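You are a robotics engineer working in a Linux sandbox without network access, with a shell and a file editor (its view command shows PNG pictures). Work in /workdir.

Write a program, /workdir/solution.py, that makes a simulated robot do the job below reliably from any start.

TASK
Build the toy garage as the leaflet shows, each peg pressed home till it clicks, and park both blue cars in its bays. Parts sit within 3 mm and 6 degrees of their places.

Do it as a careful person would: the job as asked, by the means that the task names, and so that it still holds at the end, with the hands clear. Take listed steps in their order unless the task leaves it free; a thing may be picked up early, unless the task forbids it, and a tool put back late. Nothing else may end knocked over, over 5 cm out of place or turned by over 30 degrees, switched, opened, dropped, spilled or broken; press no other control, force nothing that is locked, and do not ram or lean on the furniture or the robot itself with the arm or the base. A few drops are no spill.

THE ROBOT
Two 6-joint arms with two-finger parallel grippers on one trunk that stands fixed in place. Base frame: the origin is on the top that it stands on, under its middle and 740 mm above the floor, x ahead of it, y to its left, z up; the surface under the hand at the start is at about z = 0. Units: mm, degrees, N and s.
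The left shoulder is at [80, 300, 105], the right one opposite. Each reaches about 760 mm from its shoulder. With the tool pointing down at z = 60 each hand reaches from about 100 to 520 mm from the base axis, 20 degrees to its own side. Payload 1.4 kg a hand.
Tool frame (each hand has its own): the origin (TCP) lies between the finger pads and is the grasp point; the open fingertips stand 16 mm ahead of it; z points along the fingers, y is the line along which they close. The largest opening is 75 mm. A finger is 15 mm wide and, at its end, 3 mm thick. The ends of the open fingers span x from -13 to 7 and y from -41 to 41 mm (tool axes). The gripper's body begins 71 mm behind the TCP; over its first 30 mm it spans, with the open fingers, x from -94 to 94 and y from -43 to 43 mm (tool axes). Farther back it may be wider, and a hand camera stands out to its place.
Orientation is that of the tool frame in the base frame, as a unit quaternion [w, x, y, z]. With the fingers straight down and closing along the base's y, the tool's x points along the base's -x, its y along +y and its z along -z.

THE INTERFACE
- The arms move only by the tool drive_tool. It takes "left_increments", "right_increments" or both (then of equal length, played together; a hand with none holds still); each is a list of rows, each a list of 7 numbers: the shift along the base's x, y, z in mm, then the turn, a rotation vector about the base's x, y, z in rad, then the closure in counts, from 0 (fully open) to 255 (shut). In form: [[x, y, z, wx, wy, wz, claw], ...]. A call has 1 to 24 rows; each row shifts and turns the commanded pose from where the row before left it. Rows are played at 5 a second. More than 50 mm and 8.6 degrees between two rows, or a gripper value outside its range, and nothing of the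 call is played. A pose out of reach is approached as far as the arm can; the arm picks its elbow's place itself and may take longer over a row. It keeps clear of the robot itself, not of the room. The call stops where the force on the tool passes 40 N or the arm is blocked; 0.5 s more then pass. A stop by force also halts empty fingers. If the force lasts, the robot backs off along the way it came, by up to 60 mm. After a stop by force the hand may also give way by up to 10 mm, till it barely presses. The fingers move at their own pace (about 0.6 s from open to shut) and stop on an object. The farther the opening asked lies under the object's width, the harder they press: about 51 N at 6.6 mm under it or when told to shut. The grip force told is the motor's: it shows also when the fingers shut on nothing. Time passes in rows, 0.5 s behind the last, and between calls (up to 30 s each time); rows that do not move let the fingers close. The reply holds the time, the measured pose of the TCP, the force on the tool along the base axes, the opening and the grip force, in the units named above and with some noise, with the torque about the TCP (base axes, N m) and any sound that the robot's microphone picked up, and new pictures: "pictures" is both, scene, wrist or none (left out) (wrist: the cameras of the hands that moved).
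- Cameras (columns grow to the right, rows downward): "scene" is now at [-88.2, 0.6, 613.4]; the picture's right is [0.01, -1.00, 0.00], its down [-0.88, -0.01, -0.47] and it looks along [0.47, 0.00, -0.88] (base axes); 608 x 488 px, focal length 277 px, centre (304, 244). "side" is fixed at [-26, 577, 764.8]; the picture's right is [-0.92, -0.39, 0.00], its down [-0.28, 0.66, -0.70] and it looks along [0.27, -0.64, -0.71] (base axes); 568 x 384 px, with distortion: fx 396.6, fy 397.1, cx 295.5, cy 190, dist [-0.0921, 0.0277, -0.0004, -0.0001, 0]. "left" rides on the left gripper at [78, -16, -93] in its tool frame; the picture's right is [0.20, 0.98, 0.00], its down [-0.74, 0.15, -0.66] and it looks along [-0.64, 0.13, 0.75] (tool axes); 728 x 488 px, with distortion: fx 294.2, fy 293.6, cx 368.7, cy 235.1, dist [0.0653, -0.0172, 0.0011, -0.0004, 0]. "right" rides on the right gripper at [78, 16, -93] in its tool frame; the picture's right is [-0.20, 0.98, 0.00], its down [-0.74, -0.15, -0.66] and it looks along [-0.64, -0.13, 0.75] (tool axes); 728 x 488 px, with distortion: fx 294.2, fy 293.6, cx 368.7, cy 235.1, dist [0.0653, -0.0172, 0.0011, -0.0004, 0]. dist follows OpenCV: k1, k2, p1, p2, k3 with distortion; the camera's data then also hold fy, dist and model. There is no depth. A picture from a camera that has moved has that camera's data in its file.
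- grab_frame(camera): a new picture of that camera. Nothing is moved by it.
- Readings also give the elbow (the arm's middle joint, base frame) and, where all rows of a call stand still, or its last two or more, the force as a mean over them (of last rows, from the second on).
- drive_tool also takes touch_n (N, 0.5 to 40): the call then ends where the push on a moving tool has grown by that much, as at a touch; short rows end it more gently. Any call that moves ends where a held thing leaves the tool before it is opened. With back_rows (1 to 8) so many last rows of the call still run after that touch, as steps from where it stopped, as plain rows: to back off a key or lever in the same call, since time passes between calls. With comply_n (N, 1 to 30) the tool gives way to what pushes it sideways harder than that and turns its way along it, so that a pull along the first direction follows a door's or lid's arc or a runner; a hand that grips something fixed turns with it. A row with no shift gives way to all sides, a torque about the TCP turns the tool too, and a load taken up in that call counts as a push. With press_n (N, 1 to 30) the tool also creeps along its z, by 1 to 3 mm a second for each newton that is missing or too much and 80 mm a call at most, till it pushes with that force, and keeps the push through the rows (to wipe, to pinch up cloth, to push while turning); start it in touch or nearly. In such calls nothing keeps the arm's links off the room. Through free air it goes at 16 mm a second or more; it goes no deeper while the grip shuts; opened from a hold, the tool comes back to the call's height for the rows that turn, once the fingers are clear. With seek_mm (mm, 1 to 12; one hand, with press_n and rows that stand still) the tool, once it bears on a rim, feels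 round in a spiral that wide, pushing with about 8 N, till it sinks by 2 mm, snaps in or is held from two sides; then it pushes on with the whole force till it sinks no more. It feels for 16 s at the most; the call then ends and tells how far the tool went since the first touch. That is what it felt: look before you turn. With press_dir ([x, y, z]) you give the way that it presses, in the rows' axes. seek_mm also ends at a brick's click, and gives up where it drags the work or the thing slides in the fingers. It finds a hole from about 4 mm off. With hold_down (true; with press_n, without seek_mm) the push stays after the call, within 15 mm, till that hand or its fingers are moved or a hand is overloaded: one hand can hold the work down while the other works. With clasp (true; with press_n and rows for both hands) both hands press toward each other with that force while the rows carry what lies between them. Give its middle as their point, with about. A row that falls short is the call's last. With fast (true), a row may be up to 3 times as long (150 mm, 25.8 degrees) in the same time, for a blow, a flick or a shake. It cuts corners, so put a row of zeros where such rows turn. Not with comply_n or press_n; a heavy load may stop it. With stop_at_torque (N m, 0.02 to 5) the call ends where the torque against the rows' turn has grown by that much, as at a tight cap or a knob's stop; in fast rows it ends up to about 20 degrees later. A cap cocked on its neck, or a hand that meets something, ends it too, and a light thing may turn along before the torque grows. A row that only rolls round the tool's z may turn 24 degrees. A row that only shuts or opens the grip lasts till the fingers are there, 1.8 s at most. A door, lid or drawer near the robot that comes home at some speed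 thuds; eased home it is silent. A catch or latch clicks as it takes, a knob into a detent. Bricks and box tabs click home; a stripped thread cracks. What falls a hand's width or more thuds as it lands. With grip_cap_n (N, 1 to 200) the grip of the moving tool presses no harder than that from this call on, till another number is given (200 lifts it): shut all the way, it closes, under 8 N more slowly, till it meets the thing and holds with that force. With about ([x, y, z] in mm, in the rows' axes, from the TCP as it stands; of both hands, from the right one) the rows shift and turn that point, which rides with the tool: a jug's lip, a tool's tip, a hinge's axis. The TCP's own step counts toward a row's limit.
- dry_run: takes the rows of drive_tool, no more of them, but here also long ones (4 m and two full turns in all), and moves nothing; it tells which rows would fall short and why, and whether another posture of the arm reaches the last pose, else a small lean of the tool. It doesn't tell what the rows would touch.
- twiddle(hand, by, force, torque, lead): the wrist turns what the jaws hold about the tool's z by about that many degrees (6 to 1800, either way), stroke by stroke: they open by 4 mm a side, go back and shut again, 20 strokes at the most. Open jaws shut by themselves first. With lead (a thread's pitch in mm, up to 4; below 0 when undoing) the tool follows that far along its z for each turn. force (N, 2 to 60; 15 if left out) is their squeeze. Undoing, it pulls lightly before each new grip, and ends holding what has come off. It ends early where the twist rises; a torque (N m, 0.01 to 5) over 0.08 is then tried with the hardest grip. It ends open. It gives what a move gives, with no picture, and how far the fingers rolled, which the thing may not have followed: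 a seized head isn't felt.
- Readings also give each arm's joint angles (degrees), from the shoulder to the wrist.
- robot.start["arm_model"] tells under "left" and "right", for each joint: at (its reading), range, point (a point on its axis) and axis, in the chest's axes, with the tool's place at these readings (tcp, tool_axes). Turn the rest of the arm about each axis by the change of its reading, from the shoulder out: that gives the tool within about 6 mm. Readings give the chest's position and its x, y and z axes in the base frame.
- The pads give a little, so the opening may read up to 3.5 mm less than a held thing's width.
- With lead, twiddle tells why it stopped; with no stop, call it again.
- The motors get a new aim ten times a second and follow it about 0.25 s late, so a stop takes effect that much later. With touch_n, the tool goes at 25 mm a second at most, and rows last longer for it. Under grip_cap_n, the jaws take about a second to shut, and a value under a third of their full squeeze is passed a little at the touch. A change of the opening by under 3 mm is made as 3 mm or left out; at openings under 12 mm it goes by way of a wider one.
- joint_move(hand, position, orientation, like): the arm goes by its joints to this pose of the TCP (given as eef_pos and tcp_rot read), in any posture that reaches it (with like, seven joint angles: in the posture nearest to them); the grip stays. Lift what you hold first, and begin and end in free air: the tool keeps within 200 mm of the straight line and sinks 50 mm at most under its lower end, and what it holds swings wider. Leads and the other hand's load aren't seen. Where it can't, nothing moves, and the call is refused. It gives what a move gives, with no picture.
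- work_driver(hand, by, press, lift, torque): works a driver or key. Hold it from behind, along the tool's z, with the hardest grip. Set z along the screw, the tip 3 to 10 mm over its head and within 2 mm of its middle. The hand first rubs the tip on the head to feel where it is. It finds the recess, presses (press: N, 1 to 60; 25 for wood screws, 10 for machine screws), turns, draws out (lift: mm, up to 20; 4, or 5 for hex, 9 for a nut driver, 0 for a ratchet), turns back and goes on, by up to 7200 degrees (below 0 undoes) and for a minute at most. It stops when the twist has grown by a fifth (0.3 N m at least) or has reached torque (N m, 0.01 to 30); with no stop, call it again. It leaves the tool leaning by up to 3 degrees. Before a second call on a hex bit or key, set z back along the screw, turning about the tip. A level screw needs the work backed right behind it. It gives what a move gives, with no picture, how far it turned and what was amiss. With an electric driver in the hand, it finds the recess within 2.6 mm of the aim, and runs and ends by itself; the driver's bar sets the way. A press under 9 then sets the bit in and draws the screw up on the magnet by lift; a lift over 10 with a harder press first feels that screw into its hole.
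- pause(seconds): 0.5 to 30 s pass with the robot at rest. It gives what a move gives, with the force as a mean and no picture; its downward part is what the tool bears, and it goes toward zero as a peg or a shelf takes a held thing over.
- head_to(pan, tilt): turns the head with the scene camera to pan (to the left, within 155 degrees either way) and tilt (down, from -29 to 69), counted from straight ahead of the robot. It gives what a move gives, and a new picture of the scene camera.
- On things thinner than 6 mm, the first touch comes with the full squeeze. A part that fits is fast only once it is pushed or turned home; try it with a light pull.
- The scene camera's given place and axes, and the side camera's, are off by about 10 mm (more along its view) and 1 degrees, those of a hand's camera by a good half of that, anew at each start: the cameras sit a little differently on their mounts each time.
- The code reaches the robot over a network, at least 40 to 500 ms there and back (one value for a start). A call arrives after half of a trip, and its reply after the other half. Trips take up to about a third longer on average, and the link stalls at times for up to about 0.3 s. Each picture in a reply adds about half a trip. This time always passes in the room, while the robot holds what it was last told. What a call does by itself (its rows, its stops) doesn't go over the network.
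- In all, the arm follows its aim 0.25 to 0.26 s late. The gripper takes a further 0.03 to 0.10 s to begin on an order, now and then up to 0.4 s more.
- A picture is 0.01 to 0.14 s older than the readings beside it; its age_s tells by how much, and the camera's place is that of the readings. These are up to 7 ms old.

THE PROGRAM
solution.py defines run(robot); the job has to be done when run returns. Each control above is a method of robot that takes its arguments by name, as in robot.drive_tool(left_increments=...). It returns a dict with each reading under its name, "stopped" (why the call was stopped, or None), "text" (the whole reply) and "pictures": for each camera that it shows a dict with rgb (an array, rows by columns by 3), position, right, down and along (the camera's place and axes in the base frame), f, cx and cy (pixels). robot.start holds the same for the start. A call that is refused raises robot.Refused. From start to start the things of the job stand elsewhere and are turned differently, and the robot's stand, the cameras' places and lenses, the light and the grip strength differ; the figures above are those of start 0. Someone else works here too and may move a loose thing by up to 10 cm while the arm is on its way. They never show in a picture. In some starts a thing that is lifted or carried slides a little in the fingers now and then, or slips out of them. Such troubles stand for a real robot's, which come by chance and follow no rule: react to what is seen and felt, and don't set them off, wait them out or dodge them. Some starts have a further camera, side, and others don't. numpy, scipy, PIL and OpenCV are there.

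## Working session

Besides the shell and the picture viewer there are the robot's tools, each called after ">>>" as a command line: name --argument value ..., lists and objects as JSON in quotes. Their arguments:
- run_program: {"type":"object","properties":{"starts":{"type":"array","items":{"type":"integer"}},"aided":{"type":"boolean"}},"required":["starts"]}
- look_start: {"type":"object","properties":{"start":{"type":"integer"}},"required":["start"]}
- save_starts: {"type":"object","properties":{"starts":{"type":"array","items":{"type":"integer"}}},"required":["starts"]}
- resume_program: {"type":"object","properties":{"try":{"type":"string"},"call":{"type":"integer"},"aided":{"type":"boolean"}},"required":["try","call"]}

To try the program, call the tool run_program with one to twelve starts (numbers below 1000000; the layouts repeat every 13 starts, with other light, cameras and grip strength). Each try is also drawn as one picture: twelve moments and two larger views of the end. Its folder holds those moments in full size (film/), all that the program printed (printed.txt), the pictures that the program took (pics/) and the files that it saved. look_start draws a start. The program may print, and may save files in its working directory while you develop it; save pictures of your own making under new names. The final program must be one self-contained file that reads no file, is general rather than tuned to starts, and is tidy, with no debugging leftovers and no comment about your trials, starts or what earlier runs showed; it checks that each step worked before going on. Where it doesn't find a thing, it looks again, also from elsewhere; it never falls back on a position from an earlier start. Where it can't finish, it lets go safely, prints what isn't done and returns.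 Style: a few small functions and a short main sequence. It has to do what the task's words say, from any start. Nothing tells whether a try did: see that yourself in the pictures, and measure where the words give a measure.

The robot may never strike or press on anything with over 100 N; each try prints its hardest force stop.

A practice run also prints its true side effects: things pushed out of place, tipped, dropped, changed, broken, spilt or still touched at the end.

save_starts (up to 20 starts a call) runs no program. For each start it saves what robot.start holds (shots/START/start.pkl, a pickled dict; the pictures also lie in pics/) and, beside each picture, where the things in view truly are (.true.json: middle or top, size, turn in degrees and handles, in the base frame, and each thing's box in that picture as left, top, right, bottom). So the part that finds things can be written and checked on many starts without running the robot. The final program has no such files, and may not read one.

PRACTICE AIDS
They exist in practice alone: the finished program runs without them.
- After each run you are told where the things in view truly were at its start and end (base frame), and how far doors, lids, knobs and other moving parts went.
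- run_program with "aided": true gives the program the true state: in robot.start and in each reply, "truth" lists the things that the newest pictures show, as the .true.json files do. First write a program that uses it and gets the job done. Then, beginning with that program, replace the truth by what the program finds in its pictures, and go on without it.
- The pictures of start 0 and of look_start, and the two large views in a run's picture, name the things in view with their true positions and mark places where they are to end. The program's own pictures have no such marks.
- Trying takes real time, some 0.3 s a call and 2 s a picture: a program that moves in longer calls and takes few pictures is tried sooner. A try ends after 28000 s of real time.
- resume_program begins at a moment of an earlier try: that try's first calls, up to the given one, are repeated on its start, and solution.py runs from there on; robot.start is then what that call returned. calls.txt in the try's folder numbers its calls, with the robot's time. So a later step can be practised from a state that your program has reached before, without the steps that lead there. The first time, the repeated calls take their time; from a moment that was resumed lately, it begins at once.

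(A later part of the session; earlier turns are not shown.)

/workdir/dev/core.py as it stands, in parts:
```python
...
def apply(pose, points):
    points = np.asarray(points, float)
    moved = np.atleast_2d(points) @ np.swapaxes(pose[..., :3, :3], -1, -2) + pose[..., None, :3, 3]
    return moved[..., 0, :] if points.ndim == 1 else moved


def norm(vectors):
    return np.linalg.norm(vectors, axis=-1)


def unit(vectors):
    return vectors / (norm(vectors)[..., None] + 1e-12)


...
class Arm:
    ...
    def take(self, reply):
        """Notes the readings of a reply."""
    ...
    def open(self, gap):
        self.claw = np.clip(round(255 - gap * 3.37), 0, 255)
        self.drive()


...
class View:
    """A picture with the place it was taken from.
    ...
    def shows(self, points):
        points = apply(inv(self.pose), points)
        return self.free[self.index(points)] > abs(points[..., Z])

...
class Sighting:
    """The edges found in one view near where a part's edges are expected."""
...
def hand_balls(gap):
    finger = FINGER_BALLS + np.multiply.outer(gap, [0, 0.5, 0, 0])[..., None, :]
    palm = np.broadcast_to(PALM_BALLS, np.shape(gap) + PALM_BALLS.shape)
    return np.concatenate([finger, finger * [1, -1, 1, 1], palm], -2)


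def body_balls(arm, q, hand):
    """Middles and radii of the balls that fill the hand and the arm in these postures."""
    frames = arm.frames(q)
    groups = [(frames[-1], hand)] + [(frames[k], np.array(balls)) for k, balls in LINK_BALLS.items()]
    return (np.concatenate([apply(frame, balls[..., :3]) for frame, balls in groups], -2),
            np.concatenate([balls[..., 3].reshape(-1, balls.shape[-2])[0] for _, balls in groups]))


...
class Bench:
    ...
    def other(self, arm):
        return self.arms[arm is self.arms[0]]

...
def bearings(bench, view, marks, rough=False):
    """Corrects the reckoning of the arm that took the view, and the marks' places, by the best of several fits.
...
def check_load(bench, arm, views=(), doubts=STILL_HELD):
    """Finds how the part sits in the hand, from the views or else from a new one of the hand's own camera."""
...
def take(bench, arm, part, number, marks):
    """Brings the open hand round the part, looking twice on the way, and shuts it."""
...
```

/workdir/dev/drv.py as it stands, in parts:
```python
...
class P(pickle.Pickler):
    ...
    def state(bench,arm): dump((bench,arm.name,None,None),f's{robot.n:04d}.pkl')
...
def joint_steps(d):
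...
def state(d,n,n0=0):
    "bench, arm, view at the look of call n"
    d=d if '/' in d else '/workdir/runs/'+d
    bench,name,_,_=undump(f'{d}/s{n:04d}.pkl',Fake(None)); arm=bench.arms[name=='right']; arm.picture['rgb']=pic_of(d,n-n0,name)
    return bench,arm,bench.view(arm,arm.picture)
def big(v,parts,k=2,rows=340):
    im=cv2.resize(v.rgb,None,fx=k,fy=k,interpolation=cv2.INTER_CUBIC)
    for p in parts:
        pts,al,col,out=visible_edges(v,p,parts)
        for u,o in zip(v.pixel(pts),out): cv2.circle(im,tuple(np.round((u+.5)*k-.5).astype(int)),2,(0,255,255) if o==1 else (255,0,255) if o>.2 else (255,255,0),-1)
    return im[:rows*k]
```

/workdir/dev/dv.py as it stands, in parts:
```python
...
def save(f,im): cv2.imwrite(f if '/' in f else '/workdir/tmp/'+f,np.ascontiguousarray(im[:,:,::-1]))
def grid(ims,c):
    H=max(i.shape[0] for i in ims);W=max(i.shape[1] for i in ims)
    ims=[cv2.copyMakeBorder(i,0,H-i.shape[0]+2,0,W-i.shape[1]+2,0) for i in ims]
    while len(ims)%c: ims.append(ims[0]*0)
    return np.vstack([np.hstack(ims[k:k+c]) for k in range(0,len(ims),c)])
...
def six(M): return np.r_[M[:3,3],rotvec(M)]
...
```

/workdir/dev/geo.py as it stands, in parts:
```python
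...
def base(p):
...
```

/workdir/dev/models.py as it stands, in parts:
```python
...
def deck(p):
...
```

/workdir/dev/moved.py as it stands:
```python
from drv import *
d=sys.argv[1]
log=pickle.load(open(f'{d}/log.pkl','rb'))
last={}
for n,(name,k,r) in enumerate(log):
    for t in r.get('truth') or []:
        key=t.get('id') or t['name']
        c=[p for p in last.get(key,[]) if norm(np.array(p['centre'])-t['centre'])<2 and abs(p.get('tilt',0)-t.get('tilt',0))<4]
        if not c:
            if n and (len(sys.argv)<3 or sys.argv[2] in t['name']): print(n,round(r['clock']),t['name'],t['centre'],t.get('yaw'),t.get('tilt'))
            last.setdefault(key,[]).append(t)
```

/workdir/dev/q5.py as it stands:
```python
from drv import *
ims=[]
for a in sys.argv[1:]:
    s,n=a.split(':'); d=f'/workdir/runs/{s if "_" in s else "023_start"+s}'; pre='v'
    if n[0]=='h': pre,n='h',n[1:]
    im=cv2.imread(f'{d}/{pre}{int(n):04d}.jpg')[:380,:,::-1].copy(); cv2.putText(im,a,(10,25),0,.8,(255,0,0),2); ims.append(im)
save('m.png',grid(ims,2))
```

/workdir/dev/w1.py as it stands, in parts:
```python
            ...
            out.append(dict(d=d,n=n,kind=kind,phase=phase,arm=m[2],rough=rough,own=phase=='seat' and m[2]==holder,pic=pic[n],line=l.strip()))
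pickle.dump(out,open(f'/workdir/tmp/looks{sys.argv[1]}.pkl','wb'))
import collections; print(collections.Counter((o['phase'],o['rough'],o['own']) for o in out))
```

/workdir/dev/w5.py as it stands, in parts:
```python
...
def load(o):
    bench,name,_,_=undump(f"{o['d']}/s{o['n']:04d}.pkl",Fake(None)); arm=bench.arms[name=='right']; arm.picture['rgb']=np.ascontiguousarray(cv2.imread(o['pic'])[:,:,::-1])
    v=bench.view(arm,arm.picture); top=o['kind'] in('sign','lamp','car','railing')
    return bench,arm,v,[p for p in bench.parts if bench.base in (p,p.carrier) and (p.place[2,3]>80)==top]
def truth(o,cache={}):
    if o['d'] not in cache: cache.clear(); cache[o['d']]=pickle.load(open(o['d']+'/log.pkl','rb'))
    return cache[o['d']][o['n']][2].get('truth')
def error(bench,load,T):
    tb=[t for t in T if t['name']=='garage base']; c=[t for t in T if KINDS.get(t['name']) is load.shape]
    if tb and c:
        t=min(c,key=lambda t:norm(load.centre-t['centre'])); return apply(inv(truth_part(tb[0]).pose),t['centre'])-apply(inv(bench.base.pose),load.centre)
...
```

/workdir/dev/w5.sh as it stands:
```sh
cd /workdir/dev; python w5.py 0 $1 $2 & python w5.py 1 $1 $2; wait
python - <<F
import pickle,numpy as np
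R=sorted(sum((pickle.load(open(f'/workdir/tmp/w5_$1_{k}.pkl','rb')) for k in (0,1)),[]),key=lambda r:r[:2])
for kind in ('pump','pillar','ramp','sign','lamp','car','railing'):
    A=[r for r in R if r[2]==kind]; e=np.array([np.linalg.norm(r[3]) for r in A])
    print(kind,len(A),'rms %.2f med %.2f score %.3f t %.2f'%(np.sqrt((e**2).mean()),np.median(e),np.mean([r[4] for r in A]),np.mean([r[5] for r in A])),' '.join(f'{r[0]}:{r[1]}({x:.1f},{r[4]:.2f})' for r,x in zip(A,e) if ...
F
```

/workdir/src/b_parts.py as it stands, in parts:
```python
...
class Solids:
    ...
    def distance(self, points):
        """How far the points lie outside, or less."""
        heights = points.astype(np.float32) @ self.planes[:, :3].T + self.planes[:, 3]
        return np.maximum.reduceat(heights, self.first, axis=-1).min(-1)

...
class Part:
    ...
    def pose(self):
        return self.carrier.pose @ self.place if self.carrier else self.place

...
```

View /workdir/tmp/m.png

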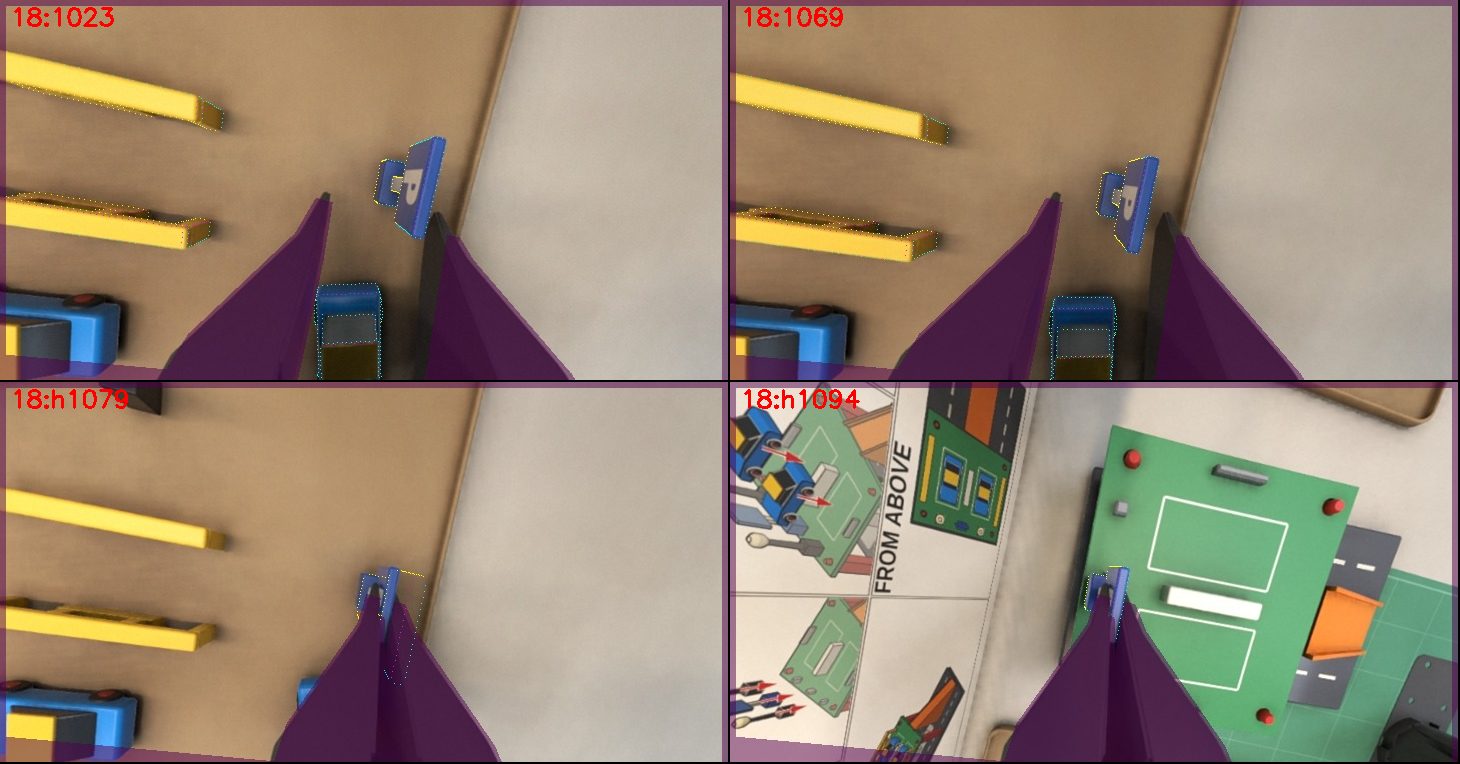

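```bash
cd /workdir/dev; python - <<'E'
import pickle
log=pickle.load(open('/workdir/runs/023_start18/log.pkl','rb'))
for n in [*range(1023,1034),*range(1069,1082)]:
    name,k,r=log[n]
    if name=='drive_tool':
        rows=k.get('left_increments'); 
        if rows: print(n,len(rows),rows[-1][-1],r['clock'],r['left_gripper_width'],r['left_grip_force'],r['left_eef_pos'],r['left_ft_force'],r['stopped'],[t['centre'] for t in r.get('truth',[]) if t['name']=='parking sign'])
E
grep -h "  gap" ../runs/023_start*/out.txt | awk '{d=$2-$3; printf "%s:%.1f ", $3, d} END{print ""}' | tr ' ' '\n' | sort -t: -k1,1n -k2,2n | awk -F: '{a[$1]=a[$1]" "$2} END{for(k in a) print k":"a[k]}' | sort -n
```

```text
1023 1 107 1803.2 43.6 0.1 [306.8, -190.6, 47.7] [-0.8, 0.6, 1.1] None [[330.0, -192.0, 36.0]]
1024 6 107 1805.6 43.6 0.0 [308.5, -195.5, 47.5] [-0.1, -4.1, -0.4] None [[330.0, -192.0, 36.0]]
1025 6 107 1807.7 43.6 0.0 [307.9, -195.4, 61.5] [0.7, -4.2, 1.2] None [[330.0, -192.0, 36.0]]
1027 6 107 1810.0 43.6 0.0 [318.8, -193.0, 34.7] [-0.6, 3.8, -0.3] None [[330.0, -192.0, 36.0]]
1028 6 107 1812.0 43.6 0.1 [321.3, -195.2, 34.9] [-0.2, -0.6, 0.5] None [[330.0, -192.0, 36.0]]
1029 2 107 1813.2 43.6 0.0 [320.5, -195.2, 34.4] [0.5, -1.7, 0.7] None [[330.0, -192.0, 36.0]]
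1030 1 255 1814.5 19.1 59.2 [320.2, -195.2, 34.4] [0.6, -1.0, -0.5] None [[330.0, -192.0, 36.0]]
1031 1 167 1816.0 26.3 0.1 [320.6, -195.0, 34.4] [-0.3, -0.8, 0.0] None [[330.0, -192.0, 36.0]]
1033 14 167 1820.3 26.3 0.0 [287.3, -194.0, 83.9] [0.5, -0.1, -1.4] None [[330.0, -192.0, 36.0]]
1069 1 107 1892.3 43.2 0.0 [312.5, -192.8, 49.8] [-0.5, 0.4, 0.4] None [[330.0, -192.0, 36.0]]
1071 6 107 1895.2 43.2 0.1 [311.1, -194.5, 52.4] [0.6, -1.1, -0.9] None [[330.0, -192.0, 36.0]]
1073 6 107 1897.5 43.2 0.0 [320.1, -193.3, 32.2] [0.2, 0.6, 1.2] None [[330.0, -192.0, 36.0]]
1074 6 107 1899.6 43.2 0.0 [318.7, -197.4, 35.9] [-0.3, 1.0, -0.4] None [[330.0, -192.0, 36.0]]
1075 2 107 1900.9 43.2 0.1 [319.1, -197.5, 36.5] [0.1, 3.4, -0.5] None [[330.0, -192.0, 36.0]]
1076 1 255 1902.2 15.8 59.5 [319.8, -197.5, 38.2] [-0.9, 1.5, -0.1] None [[330.0, -192.0, 36.0]]
1078 12 255 1905.8 15.8 58.8 [321.3, -195.5, 71.2] [-0.4, 3.5, -1.5] None [[330.0, -194.0, 36.0]]
1079 1 255 1906.8 2.9 59.1 [321.4, -195.8, 71.7] [-1.3, 3.9, -1.7] None [[330.0, -193.0, 36.0]]
1081 24 255 1913.9 2.9 58.9 [447.2, 129.5, 185.2] [2.5, -1.1, 1.3] None [[459.0, 122.0, 161.0]]
: 
4: -1.0 -0.9 -0.9 -0.9
9: -1.1 -1.1 -1.0 -0.9 -0.9 -0.9 -0.9 -0.9 -0.9 -0.9 -0.8 -0.7 -0.7 -0.7 -0.7 -0.5
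10: -0.8 -0.8 -0.8 -0.8 -0.8 -0.8 -0.7 -0.6 -0.6 -0.6 -0.6 -0.6 -0.6
13: -1.0 -0.8 -0.8 -0.8 -0.8 -0.5 -0.5 -0.3 2.8 6.1
14: -1.2 -1.1 -1.0 -1.0 -0.9 -0.9 -0.9 -0.9 -0.7 -0.7 -0.7 -0.7 -0.7 -0.7 -0.7 -0.6 -0.6 -0.5 -0.5
16: -1.7 -1.7 -1.6 -1.6 -1.6 -1.6 -1.6 -1.6 -1.6 -1.5 -1.5 -1.0 -0.9 -0.9 -0.9
18: -1.1 -1.1 -1.1 -1.1 -1.0 -1.0 -1.0 -1.0 -1.0 -1.0 -1.0 -1.0 -1.0 -1.0 -1.0 -1.0 -1.0 -1.0 -1.0 -1.0 -1.0 -1.0 -1.0 -1.0 -1.0 -1.0 -1.0 -0.9 -0.9 -0.9 -0.9 -0.9 -0.9 -0.9 -0.9 -0.9 -0.9 -0.9 -0.8 -0.8 -0.8 -0.8 -0.8 -0.8 -0.8 -0.8 -0.8 -0.8 -0.8 -0.8 -0.7 -0.7 -0.7 -0.7 -0.7 -0.7 -0.7 -0.7 -0.7 -0.6 -0.6 -0.6 1.2 7.5
22: -1.0 -0.9 -0.9 -0.9 -0.9 -0.9 -0.8 -0.8 -0.6 -0.4 3.9
23: -1.2 -1.2 -1.0
24: -1.4 -1.3 -1.2 -1.2 -1.2 -1.2 -1.1 -1.1 -1.1 -1.1 -1.1 -1.1 -1.1 -1.1 -1.0 -1.0
27: -1.3 -1.2 -1.2 -1.1 -1.1 -1.1 -1.1 -1.1 -1.0
28: -1.1 -1.1
30: 0.6 0.6 0.6 0.7 0.7 0.8 0.8 0.8 0.8 0.8 0.8 0.8 0.9 0.9 0.9 1.0 1.0 1.0 1.0 1.0 1.0 1.0 1.1 1.1 1.1 3.7
32: -1.4 -1.4 -1.4 -1.1 -1.0 -1.0 -1.0 -0.9 6.9
42: -10.3 -10.1 -2.0 -1.4
45: -1.0 -0.8 -0.8 -0.8 -0.7 -0.7
48: -1.0 -0.8 -0.7 -0.6 -0.6 -0.6 -0.6 -0.6 -0.5 -0.5 -0.5 -0.4 4.2 5.0 5.0 5.0 7.0
```

```bash
cd /workdir/dev; python - <<'E'
import pickle,glob
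for d in sorted(glob.glob('/workdir/runs/023_start*')):
    log=pickle.load(open(d+'/log.pkl','rb'))
    for h in ('left','right'):
        seq=[(n,k[h+'_increments'],r) for n,(name,k,r) in enumerate(log) if name=='drive_tool' and h+'_increments' in k]
        for i in range(1,len(seq)):
            n,rows,r=seq[i]; n0,rows0,r0=seq[i-1]
            if rows[-1][-1]==255 and rows0[-1][-1]==255 and abs(r[h+'_gripper_width']-r0[h+'_gripper_width'])>1:
                print(d[-2:],h,n,[(s[0],len(s[1]),s[1][-1][-1],s[2][h+'_gripper_width']) for s in seq[max(i-4,0):i+2]])
E
```

```text
14 left 786 [(775, 6, 49, 61.0), (777, 6, 49, 61.0), (778, 2, 49, 61.0), (779, 1, 255, 33.7), (786, 1, 255, 31.1), (788, 24, 255, 31.1)]
15 right 984 [(978, 1, 70, 54.6), (980, 8, 70, 54.5), (981, 2, 70, 54.5), (982, 1, 255, 22.9), (984, 12, 255, 0.0), (985, 3, 255, 0.0)]
16 left 501 [(492, 6, 90, 49.0), (493, 6, 90, 49.0), (494, 2, 90, 49.0), (495, 1, 255, 19.2), (501, 1, 255, 17.3), (503, 13, 255, 17.3)]
18 left 1079 [(1074, 6, 107, 43.2), (1075, 2, 107, 43.2), (1076, 1, 255, 15.8), (1078, 12, 255, 15.8), (1079, 1, 255, 2.9), (1081, 24, 255, 2.9)]
19 left 588 [(578, 8, 2, 75.0), (579, 6, 2, 75.0), (580, 2, 2, 75.0), (581, 1, 255, 52.2), (588, 1, 255, 47.5), (590, 24, 255, 47.5)]
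```

```bash
cd /workdir; for s in 15 16 18 24; do echo "-- $s"; grep -B9 "has met something" runs/023_start$s/out.txt | grep -v track | sed 's/  */ /g' | cut -c1-170; done; echo; grep -B6 "no free way" runs/023_start21/out.txt | cut -c1-170; grep -B8 "right arm cannot go" runs/023_start19/out.txt | cut -c1-170
```

```text
-- 15
== checkpoint 956 railing cpu 105 clock 1680.2
pick railing [198.98 45.33 4.38] right 869 [-0. -0.01 -1. ]
 open 54.6 37
 [963] look right [ 1.92 3.12 -3.63 0.66 0.32 0.29] railing:0.99/144 tray:0.84/90
 line [ 0.36 -1.98 0.2 0.59 0.32 -0.25] [ 0.4 -0.3 1. ]
 [966] look right [-0.1 -0.44 -0.35 -0.36 -0.29 0.24] railing:0.96/144 tray:0.76/72
 line [ 1.54 -4.48 -0.76 0.97 0.44 0.1 ] [ 1.8 -1. 5.1]
the right hand has met something
-- 16
 via 5.662366331256036 7.001361907311143
hand over 0 [ 25.37 4.25 118.43 4.56 56.12 5.49]
 [991] load right 0.92 slid [-1.38 0.23 -1.6 -1.25 -0.2 0.31] truth-mine [ 3.16 -4.51 -2.24] tilt 50/49
 open 74.2 61
 [997] look left [ 4.21 -3.46 -12.39 1.01 1.12 0.52] ramp:0.75/138
 line [-1.78 -1.75 -0.22 0.67 -0.97 0.11] [-1.4 0.2 0.1]
 [1000] look left [ 7.34 -4.76 -4.71 0.4 0.55 -0.38] ramp:0.53/174
 line [ 1.01 5.72 -7.05 -1. 0.19 -0.56] [-4.3 5.1 1. ]
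the left hand has met something
-- 18
== checkpoint 671 pillar cpu 71 clock 1182.8
pick pillar [ 464.36 -137.45 44.75] left 230 [ 0. -0.7 -0.71]
 open 47.9 31
 [675] look left [ 0.31 0.03 2.72 0.55 0.96 -0.23] pillar:1.00/68 lamp:0.89/46 pillar:1.00/13 tray:0.93/41
 line [-3.38 -1.57 -1.62 -0.19 -0.73 -0.21] [-1.5 2.3 0. ]
 [678] look left [ 0.75 1.83 -0.6 0.11 -0.05 0.03] pillar:0.64/59 lamp:0.84/43 pillar:0.94/18 tray:0.97/32
 line [ 1.78 -4.96 -2.15 0.18 0.39 -0.41] [-2.4 3.8 0.5]
the left hand has met something
-- 24
== checkpoint 80 pump cpu 25 clock 148.1
pick pump [ 365.65 -539. 12.71] right 308 [ 0.02 0.01 -1. ]
 open 54.0 36
 [86] look right [-0.13 -0.95 0.74 -0.1 0.03 -0.07] pillar:1.00/73 pillar:1.00/26 pillar:1.00/56 railing:0.91/133 pump:0.99/85 lamp:0.99/124 lamp:0.96/57 tray:0.93/40
 line [ 1.02 0.8 1.59 -0.02 -0.17 0.29] [ 0.3 -0.2 1.2]
 [89] look right [-0. 0.01 0.01 -0.31 0.12 0.03] pillar:1.00/47 pillar:1.00/7 pillar:1.00/37 sign:1.00/7 railing:0.93/70 pump:0.89/106 lamp:0.93/120 lamp:1.00/48 tray:0.8
 line [ -4.09 -14.51 -5.75 3.6 -1.1 -0.28] [0.5 0.1 6.7]
the right hand has met something

  at grasp [-0.11 -0.85  0.05 -0.4   0.24 -0.08] [-0.1  0.  -1. ]
  gap 47.4 48 [-1.7 -0.3 -0.5]
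      track ramp [0.91 0.84 0.84 0.84 0.75] [-0.93  0.08 -0.24  0.29 -0.44 -0.23]
    [571] load left 0.91 slid [-0.49  0.08 -0.35  0.29 -0.52 -0.23] truth-mine [-0.14 -2.61 -2.29] tilt 91/92
  direct left [3.03]
seat left [-0.01  0.01 -1.  ] [-17.51   0.08  51.66 179.71  -0.36   0.82]
no free way for the left arm
  line [ 0.06 -1.14 -1.62  0.31  0.1  -0.22] [-2.   1.8  0.4]
  at grasp [ 0.64 -0.63 -0.5   0.41 -0.48  0.99] [ 0.   0.9 -1. ]
  gap 52.2 48 [ 0.2  0.3 -0.4]
      track ramp [0.28 0.32 0.68 0.48 0.56] [ -1.76   0.19  -0.52   0.18 -15.27   0.68]
    [588] load left 0.75 slid [ -2.73   0.18  -0.11   0.18 -14.85   0.68] truth-mine [13.62 -5.28  3.2 ] tilt 83/84
  direct left [2.16]
seat left [ 0.02  0.26 -0.97] [  -5.67   -0.21   35.59    0.98 -165.15   -0.26]
  watcher 17 [-264.98  -58.29  164.83] 0.9
the right arm cannot go that way
```

```bash
cd /workdir; for s in 14 15 16 17 18 19 21 22 24 25; do echo "-- $s"; grep -B7 "  parked" runs/023_start$s/out.txt | grep "parked\|  down\|  off" | sed 's/  */ /g' | tr '\n' ' ' | sed 's/parked/\n   parked/g' | cut -c1-170; echo; done | head -70
```

```text
-- 14
 off [ 0.73 -0.6 6.12] [-0.12 -0.71 -0.22]  down [ 0.17 -0.01 -0.76] [-1.4 0. 0.6]  
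   parked 0.891556748987041 [ 0.1 0.16 -0.74 -0.05 -0.38 -1.12]  off [ 3.29 -0.13 6.72] [-0.1 -1.41 -0.2 ]  down [0.4 0.06 0.04] [-0.4 0.3 2.1]  
   parked 0.876515936872458 [-0.33 0.01 -0.55 0. -0.52 -0.17]  down [ 0.55 -0.97 2.33] [2.1 0.1 2.7]  
   parked 0.8321056082536726 [ 0.87 0.43 -0.11 0.02 0.07 -1.01]  
   parked 0.8533401970094655 [ 0.47 -0.14 -0.22 0.02 0.03 -0.24] 

-- 15
 off [-3.05 0.48 -0.25] [ 0.38 1.2 -0.1 ]  down [-0.58 0.47 -1.41] [-2. 1.1 1.9]  
   parked 0.8487404728867369 [-0.67 -0.04 -0.72 0.08 0.1 0.63]  off [-3.48 -0.99 4.37] [ 0.31 0.48 -0.04]  down [-0.82 -2.39 -0.56] [-1.3 0.9 2. ]  
   parked 0.8549733646572439 [ 0.08 0.45 0.14 0.08 -0.71 -1.47]  
   parked 0.8004297560237772 [ 1.8 0.72 0.12 0.03 0.05 -0.92]  
   parked 0.8655453215782122 [-0.06 0.83 -0.51 0.08 0.04 0.57] 

-- 16

-- 17
 off [-1.94 0.47 2.13] [ 0.02 0.64 -0.15]  down [-0.2 0.03 -1.16] [-1.6 0.3 1. ]  
   parked 0.8420822616113807 [ 0.11 0.4 -0.8 -0.16 0.04 -0.6 ]  off [-2.22 -0.81 4.13] [-0.46 0.6 -0.31]  down [-0.31 -0.32 -0.65] [-1.6 0.3 3.6]  
   parked 0.836921348727745 [-0.33 0.12 -0.3 0.02 0.2 -0.92]  
   parked 0.8314793737102164 [ 0.47 0.05 -0.1 -0.14 -0.07 -0.54]  
   parked 0.8647798509083406 [ 0.47 0.27 -0.46 0.17 0.12 -0.57] 

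-- 18
 off [ 1.21 -0.81 5.01] [ 0.46 -0.35 0.16]  down [-0.73 -0.14 -0.33] [-1.4 0.5 2. ]  
   parked 0.8401662572655958 [-0.31 -0.48 -0.74 -0.18 -0.31 -0.63]  off [4.47 3.13 6.58] [ 0.86 -1.48 0.21]  down [ 0.64 0.3 -0.94] [-0.9 0.8 1.4]  
   parked 0.8259555400737156 [-0.05 -0.01 -0.58 0.06 -0.36 -0.35]  
   parked 0.8044625107126762 [-0.18 0.05 -0.17 0.09 -0.07 -0.26]  
   parked 0.7794533146747479 [ 0.16 -0.21 0.46 0.01 0. -0.28] 

-- 19
 off [ 1.08 -0.02 5.76] [ 0.02 -0.06 0.32]  down [-0.03 1.28 -1.74] [-1.4 -0.7 -1.3]  
   parked 0.8546170256764458 [-4.15 0.54 -0.6 0.05 0.08 1.2 ]  off [-1.74 -1.16 4.44] [-1.61 0.27 -0.11]  down [ 0.3 0.44 -0.95] [-2.1 -0.6 2.2]  
   parked 0.8554796780490482 [-0.18 0.47 -0.61 0.1 0.1 -0.51]  off [2.76 0.33 9.04] [-0.59 -0.92 0.6 ]  down [ 0.85 2.61 -0.08] [-1.3 -0.6 1.4]  
   parked 0.8446170173986502 [-2.72 1.92 -0.38 0.12 -0.02 0.15]  off [0.3 1.07 3.38] [-0.62 -0.04 0.41]  down [-0.33 0.21 -0.49] [-1.3 0.1 4.6]  
   parked 0.8601407402540932 [ 0.33 0.36 -0.32 0.08 0.07 0.54]  
   parked 0.8437199718460542 [ 0.29 0.43 -0.94 0.02 0.08 0.27]  
   parked 0.8484219271846546 [ 0.28 -0.01 -0.27 0.08 0.06 -0.46] 

-- 21
 off [1.5 1.94 4.54] [ 0.91 -0.81 0.35]  down [ 0.2 -0.08 -1.51] [-1.8 1.7 2.3]  
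   parked 0.8549459305036834 [-0.13 0.38 -0.43 -0.2 -0.34 0.83]  off [-0.76 -1.71 7.62] [-0.66 0.06 -0.84]  down [ 1.53 0.44 -0.32] [-2. 0.9 0.6]  
   parked 0.7615583436741129 [-0.26 -0.3 -0.22 -0.07 -0.06 -0.34]  
   parked 0.8313977512391255 [ 1.85 -0.06 0.12 -0.11 0.05 1.25]  
   parked 0.8257592825166209 [ 0.34 -0.26 -0.07 0.02 0.06 0.62] 

-- 22
 off [-2.87 -4.01 4. ] [-0.2 -0.08 -0.47]  down [-2.73 -2.77 5.84] [-2.5 -3. 5.6]  
   parked 0.8225331650053757 [ 4.3 3.95 0.08 -0.08 0.2 -0.35]  off [-0.23 -0.43 1.14] [-0.55 -0.07 -0.73]  down [-0.61 0.06 -0.36] [ 0.1 -0.9 3.1]  
   parked 0.8411776226850847 [ 0.37 -0.11 -0.72 0.11 -0.22 -0.76]  off [-0.9 -1.75 4.81] [-0.17 0.59 0.81]  down [-0.11 0.4 0.06] [-0.2 -1.1 2.7]  
   parked 0.9125428811271085 [-0.78 0.05 -0.1 0.07 -0.34 0.69]  down [-0.67 -0.24 2.61] [ 1.1 -2.3 2.4]  
   parked 0.831446140771766 [-0.2 -0.14 0.12 0.03 -0.07 -0.31]  
   parked 0.7837624798145155 [ 0.81 -0.01 -0.24 -0.09 -0.29 -1.01] 

-- 24

-- 25
 off [-9.54 -5.68 3.02] [-0.07 1.75 -0.42]  down [-10.22 -5.72 2.63] [1.6 0.3 6. ]  
   parked 0.8173772944774621 [11.44 0.2 -0.8 -0.02 -0.08 0.05]  off [-3.18 -0.28 3.31] [-0.16 0.5 0.33]  down [-0.02 0.16 3.64] [-2.8 -1.5 3.2]  
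   parked 0.8273828326621654 [ 0.07 -0.41 -1. -0.03 -0.18 0.92]  off [-3.73 -0.44 1.19] [-0.59 0.34 0.5 ]  down [ 0.2 0.42 -0.92] [-0.6 0.4 1.3]  
   parked 0.8685291323261621 [-0.44 0.02 -0.59 0.03 -0.41 -0.52]  
   parked 0.83132998930966 [ 0.28 -0.18 -0.44 -0.13 0.04 -0.56]  
   parked 0.825330624723405 [ 0.98 -0.38 -0.2 0.01 -0.01 0.83] 
```

```bash
cd /workdir/dev; cat > q6.py <<'E'
from drv import *
d=f'/workdir/runs/{sys.argv[1]}'; a,b=int(sys.argv[2]),int(sys.argv[3])
for n,name,aims,q0,q1,r in joint_steps(d):
    if a<=n<=b: print(n,name[0],len(aims)-1,'q',q1,'dq',q1-q0,'lead',aims[-1]-q1,'F',r[name+'_ft_force'],r[name+'_eef_pos'])
E
python q6.py 023_start24 84 96 | sed 's/  */ /g'; python q6.py 023_start18 673 684 | sed 's/  */ /g'; python q5.py 24:89 18:678 15:966 16:1000
```

```text
85 r 7 q [-28.25 24.08 85.03 70.19 -0.82 -86.94] dq [ 2.3 2.99 -2.69 1.39 -4. -27.75] lead [ 0.16 0.51 -0.99 0.61 -0.29 -0.67] F [-0.1, -0.4, -0.7] [372.3, -520.4, 82.8]
86 r 1 q [-28.25 24.11 85. 70.2 -0.82 -86.93] dq [ 0.01 0.02 -0.03 0.01 -0. 0.01] lead [ 0.15 0.49 -0.96 0.6 -0.29 -0.68] F [-0.6, 0.4, 0.0] [372.4, -520.4, 82.8]
88 r 12 q [-28.18 25.78 91.7 62.01 -0.89 -87.4 ] dq [ 0.06 1.68 6.69 -8.19 -0.07 -0.47] lead [ 0.32 1.17 0.33 -0.23 -0.48 -0.65] F [0.3, -0.2, 1.2] [373.0, -520.5, 43.3]
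89 r 1 q [-28.16 25.82 91.68 62.02 -0.94 -87.38] dq [ 0.02 0.04 -0.02 0.01 -0.05 0.02] lead [ 0.3 1.14 0.35 -0.24 -0.43 -0.68] F [-0.1, 0.5, 1.5] [373.0, -520.5, 43.2]
91 r 5 q [-27.38 26.66 93.67 55.47 -1.32 -86.9 ] dq [ 0.78 0.84 2. -6.55 -0.38 0.48] lead [ 0.27 1.72 1.13 2.13 -1.33 0.8 ] F [0.5, 0.1, 6.7] [389.1, -524.2, 30.2]
93 r 8 q [-27.48 24.21 88.38 63.65 -1.19 -86.89] dq [-0.1 -2.45 -5.3 8.17 0.13 0. ] lead [-0.17 -1.14 -1.41 0.72 -0.12 -0.26] F [-0.6, -0.2, -0.6] [384.9, -522.4, 68.1]
94 r 1 q [-27.47 24.18 88.33 63.67 -1.22 -86.89] dq [ 0.01 -0.03 -0.04 0.02 -0.03 0.01] lead [-0.18 -1.11 -1.36 0.69 -0.08 -0.26] F [0.5, -0.4, -0.8] [385.0, -522.5, 68.5]
96 r 7 q [-36.77 24.09 84.96 71.19 12.41 -95.68] dq [-9.29 -0.09 -3.37 7.52 13.63 -8.79] lead [-0.24 0.02 -1.23 0.85 0.6 -0.59] F [-0.2, 1.1, -0.6] [362.0, -534.4, 76.9]
674 l 21 q [-37.79 45.59 50.79 50.83 -33.7 40.76] dq [-54.5 21.15 -29.75 -33.86 8.68 -65.07] lead [-0.2 1.47 -2.44 -0.4 0.62 -0.69] F [-1.7, 1.8, -0.4] [456.2, -93.7, 112.2]
675 l 1 q [-37.73 45.59 50.73 50.67 -33.7 40.73] dq [ 0.06 0.01 -0.06 -0.17 0. -0.03] lead [-0.26 1.46 -2.38 -0.24 0.62 -0.66] F [-1.4, 0.4, 0.1] [457.2, -93.8, 112.8]
677 l 8 q [-39.87 49.67 51.4 42.57 -32.64 36.37] dq [-2.14 4.07 0.67 -8.09 1.06 -4.36] lead [-0.81 2.24 -2.39 -0.64 1.04 -0.63] F [-1.5, 2.3, 0.0] [461.7, -123.7, 83.0]
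678 l 1 q [-39.88 49.48 51.8 42.17 -32.62 36.29] dq [-0.02 -0.19 0.4 -0.4 0.02 -0.09] lead [-0.79 2.43 -2.78 -0.24 1.02 -0.54] F [-1.7, 2.3, 0.8] [461.7, -123.9, 83.1]
680 l 7 q [-41.54 52.33 49.74 42.18 -30.7 34.79] dq [-1.65 2.85 -2.06 0.01 1.92 -1.5 ] lead [-0.69 3.19 -4.05 1.15 0.72 -0.72] F [-2.4, 3.8, 0.5] [456.7, -136.0, 66.2]
682 l 7 q [-38.95 45.72 55.38 44.36 -32.22 36.97] dq [ 2.58 -6.6 5.64 2.18 -1.52 2.19] lead [ 0.06 -0.59 -1.22 1.64 -0.6 0.32] F [3.7, -2.3, -0.3] [455.2, -104.7, 92.6]
684 l 8 q [-36.28 40.95 56.91 49.11 -33.88 39.61] dq [ 2.67 -4.77 1.53 4.75 -1.66 2.64] lead [-0.06 -0.79 -0.48 1.08 -0.43 0.15] F [2.3, -1.6, 1.1] [453.9, -75.3, 120.9]
```

View /workdir/tmp/m.png

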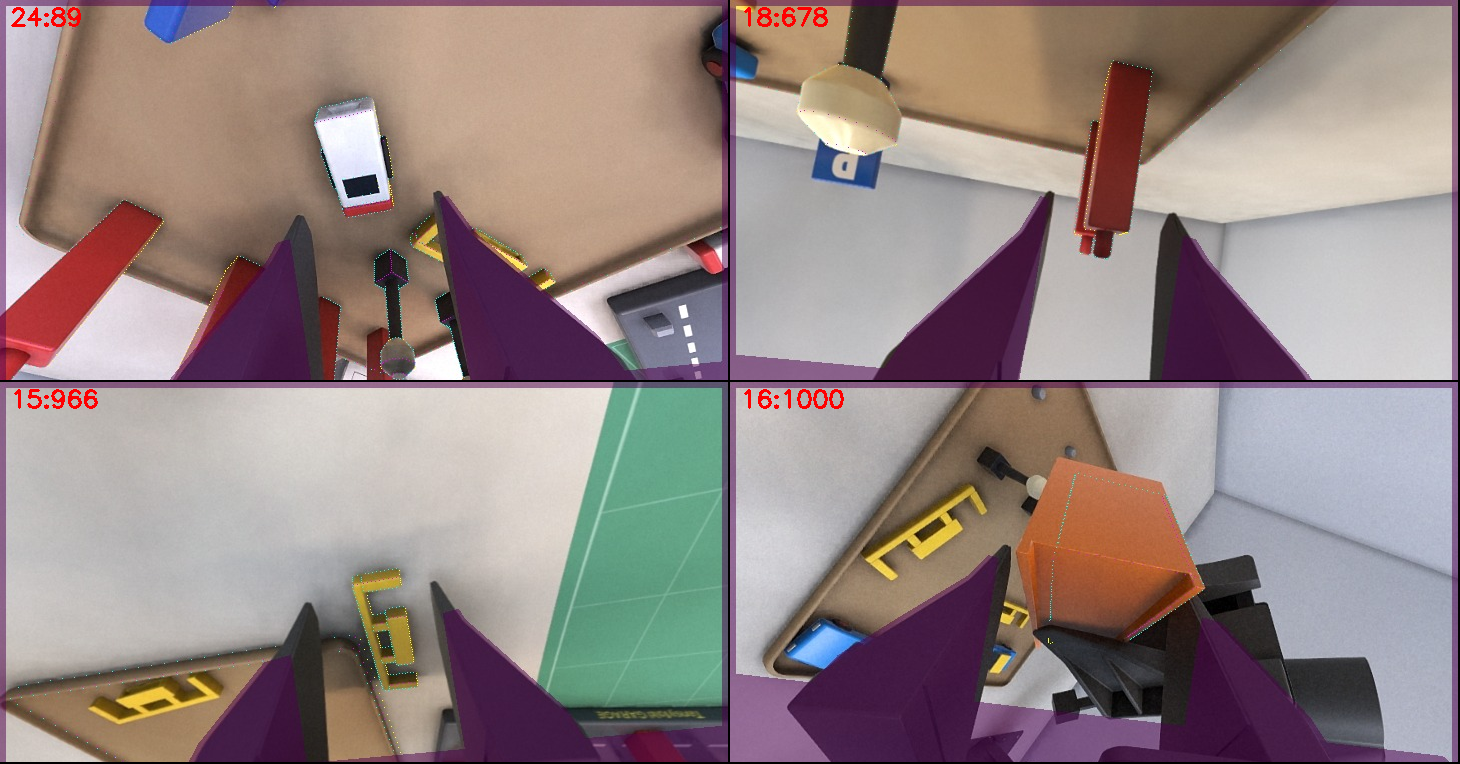

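```bash
cd /workdir/dev; cat > q7.py <<'E'
from drv import *
core.dbg=lambda *a:None
d='/workdir/runs/023_start24'; bench,arm,v=state(d,89); log=pickle.load(open(d+'/log.pkl','rb'))
marks=[p for p in bench.parts if norm(p.centre-[365,-539,12])<200]; bearings(bench,v,marks)
arm.take(dict(log[91][2],pictures={})); print(six(arm.pose),arm.pose[:3,:3])
m,r=body_balls(arm,arm.lagging,hand_balls(arm.gap)); H=hand_balls(arm.gap)
for p in marks:
    dist=p.shape.solids.distance(apply(inv(p.pose),m))-r; k=dist.argmin(); print(p.shape.name,p.centre,round(dist[k],1),H[k] if k<len(H) else k)
print((m[:,2]-r).min())
E
python q7.py; python moved.py ../runs/023_start24 | awk '$1<130' | head
```

```text
[ 390.32 -528.8    29.84  -82.38  157.18   -5.23] [[-0.57 -0.82  0.07]
 [-0.82  0.57 -0.03]
 [-0.01 -0.07 -1.  ]]
pillar [ 470.06 -420.01   44.48] 21.8 [-80. -12. -76.  17.]
pillar [ 469.11 -595.66   46.47] 27.7 [ -7. -36. -76.  17.]
pillar [ 469.58 -537.75   45.61] 14.7 [-43.5  -33.54 -34.     4.5 ]
pillar [ 469.48 -479.73   45.75] 5.2 [-80. -36. -76.  17.]
car [ 242.78 -453.43   16.9 ] 79.7 [ 79.  15. -93.  21.]
sign [ 334.4  -596.51   36.22] 32.0 [ 79.  15. -93.  21.]
railing [ 363.77 -443.05    8.68] 13.0 [-13.53  28.47   3.     1.47]
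pump [ 365.6  -539.16   12.9 ] 0.1 [ 5.3 28.3 14.   1.3]
lamp [ 403.62 -479.9    38.7 ] 7.3 [-43.5   33.54 -34.     4.5 ]
lamp [ 404.16 -420.83   37.73] 18.3 [-80.  36. -76.  17.]
tray [ 355.2  -509.11    5.26] 11.5 [ 5.3 28.3 14.   1.3]
12.482157478699119
91 194 pillar [472.0, -477.0, 46.0] -88.0 10
106 214 fuel pump [362.0, -536.0, 44.0] 144.0 89
109 222 fuel pump [357.0, -47.0, 181.0] 53.0 121
116 232 deck tray [350.0, 90.0, 7.0] -90.0 0
```

```bash
cd /workdir
cd dev; cat > w6.py <<'E'
# the watcher's first look at the deck, against truth
from w5 import *
L=[o for o in pickle.load(open(f'/workdir/tmp/looks{sys.argv[1]}.pkl','rb')) if o['phase']=='seat' and o['kind']=='deck']
ims=[]
for i,o in enumerate(L):
    if not L[i-1]['rough']: continue
    bench,arm,v,marks=load(o); holder=bench.other(arm); deck=holder.load
    bearings(bench,v,marks,True); check_load(bench,holder,[v]); e=error(bench,deck,truth(o))
    s=(inv(bench.base.pose))[:3,:3]@unit(deck.centre-v.pose[:3,3]); h=unit(s*[1,1,0])
    lens=View(arm.picture,arm,np.zeros((0,4)))
    print(o['d'][-2:],o['n'],'along %.1f across %.1f z %.1f'%(e@h,np.cross(h,e)[2],e[2]),'dist %.0f elev %.0f'%(norm(deck.centre-v.pose[:3,3]),np.degrees(np.arcsin(-s[2]))),'deck %.2f base %.2f pillars'%tuple(lens.shows(apply(p.pose,p.shape.points)).mean() for p in (deck,bench.base)),[Sighting(v,p,bench.parts,2).count for p in marks if p.shape is PILLAR])
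    im=big(v,marks+[deck],1,488); cv2.putText(im,o['d'][-2:]+f':{o["n"]}',(10,25),0,.8,(255,0,0),2); ims.append(cv2.resize(im,None,fx=.55,fy=.55,interpolation=cv2.INTER_AREA))
save('m.png',grid(ims,4))
E
python w6.py 023
```

```text
14 519 along 1.9 across -0.1 z -0.5 dist 283 elev 29 deck 0.97 base 0.83 pillars [np.int64(54), 0, 0, 0]
15 554 along 1.9 across -1.1 z -0.3 dist 301 elev 22 deck 1.00 base 0.82 pillars [np.int64(81), np.int64(103), 0, np.int64(87)]
16 598 along 2.2 across -0.4 z -1.3 dist 326 elev 20 deck 1.00 base 0.33 pillars [0, np.int64(11), np.int64(95), np.int64(14)]
16 681 along 4.7 across 1.1 z -2.9 dist 290 elev 23 deck 0.86 base 0.35 pillars [0, 0, np.int64(93), 0]
16 758 along 3.1 across 0.4 z -1.9 dist 317 elev 20 deck 0.89 base 0.64 pillars [0, np.int64(96), np.int64(106), np.int64(90)]
16 847 along 4.6 across 1.1 z -2.6 dist 292 elev 21 deck 0.98 base 0.40 pillars [0, 0, np.int64(107), np.int64(0)]
16 932 along 1.6 across -0.3 z -1.0 dist 289 elev 25 deck 0.93 base 0.52 pillars [0, np.int64(32), 0, 0]
17 533 along 0.8 across -0.8 z -0.1 dist 310 elev 20 deck 0.96 base 0.61 pillars [0, np.int64(47), np.int64(45), 0]
18 844 along 0.9 across -0.8 z 1.2 dist 227 elev 77 deck 0.80 base 0.92 pillars [0, np.int64(5), 0, 0]
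18 914 along 1.6 across -1.5 z -1.0 dist 284 elev 62 deck 0.96 base 0.87 pillars [0, 0, np.int64(0), np.int64(6)]
19 420 along 1.2 across -0.4 z -0.7 dist 287 elev 21 deck 0.74 base 0.76 pillars [np.int64(90), np.int64(97), 0, 0]
21 483 along 1.0 across 0.1 z -1.1 dist 279 elev 24 deck 1.00 base 0.82 pillars [np.int64(13), 0, np.int64(18), np.int64(95)]
22 381 along 0.9 across -0.3 z -0.9 dist 295 elev 22 deck 0.96 base 0.88 pillars [np.int64(107), 0, 0, np.int64(63)]
24 545 along 3.6 across 1.4 z -2.7 dist 261 elev 22 deck 0.73 base 0.29 pillars [0, 0, np.int64(22), 0]
24 622 along 5.0 across -0.7 z -2.5 dist 296 elev 27 deck 0.87 base 0.79 pillars [np.int64(11), 0, np.int64(50), 0]
24 730 along 1.2 across -0.3 z -1.9 dist 306 elev 29 deck 0.99 base 0.80 pillars [np.int64(11), np.int64(93), np.int64(57), 0]
25 414 along -0.2 across 1.6 z -3.0 dist 303 elev 23 deck 0.88 base 0.20 pillars [np.int64(1), 0, 0, np.int64(23)]
25 484 along 2.5 across -0.2 z -1.6 dist 289 elev 26 deck 0.93 base 0.52 pillars [0, 0, 0, np.int64(56)]
25 562 along 1.5 across -0.1 z -1.5 dist 287 elev 23 deck 1.00 base 0.38 pillars [0, 0, np.int64(16), np.int64(21)]
```

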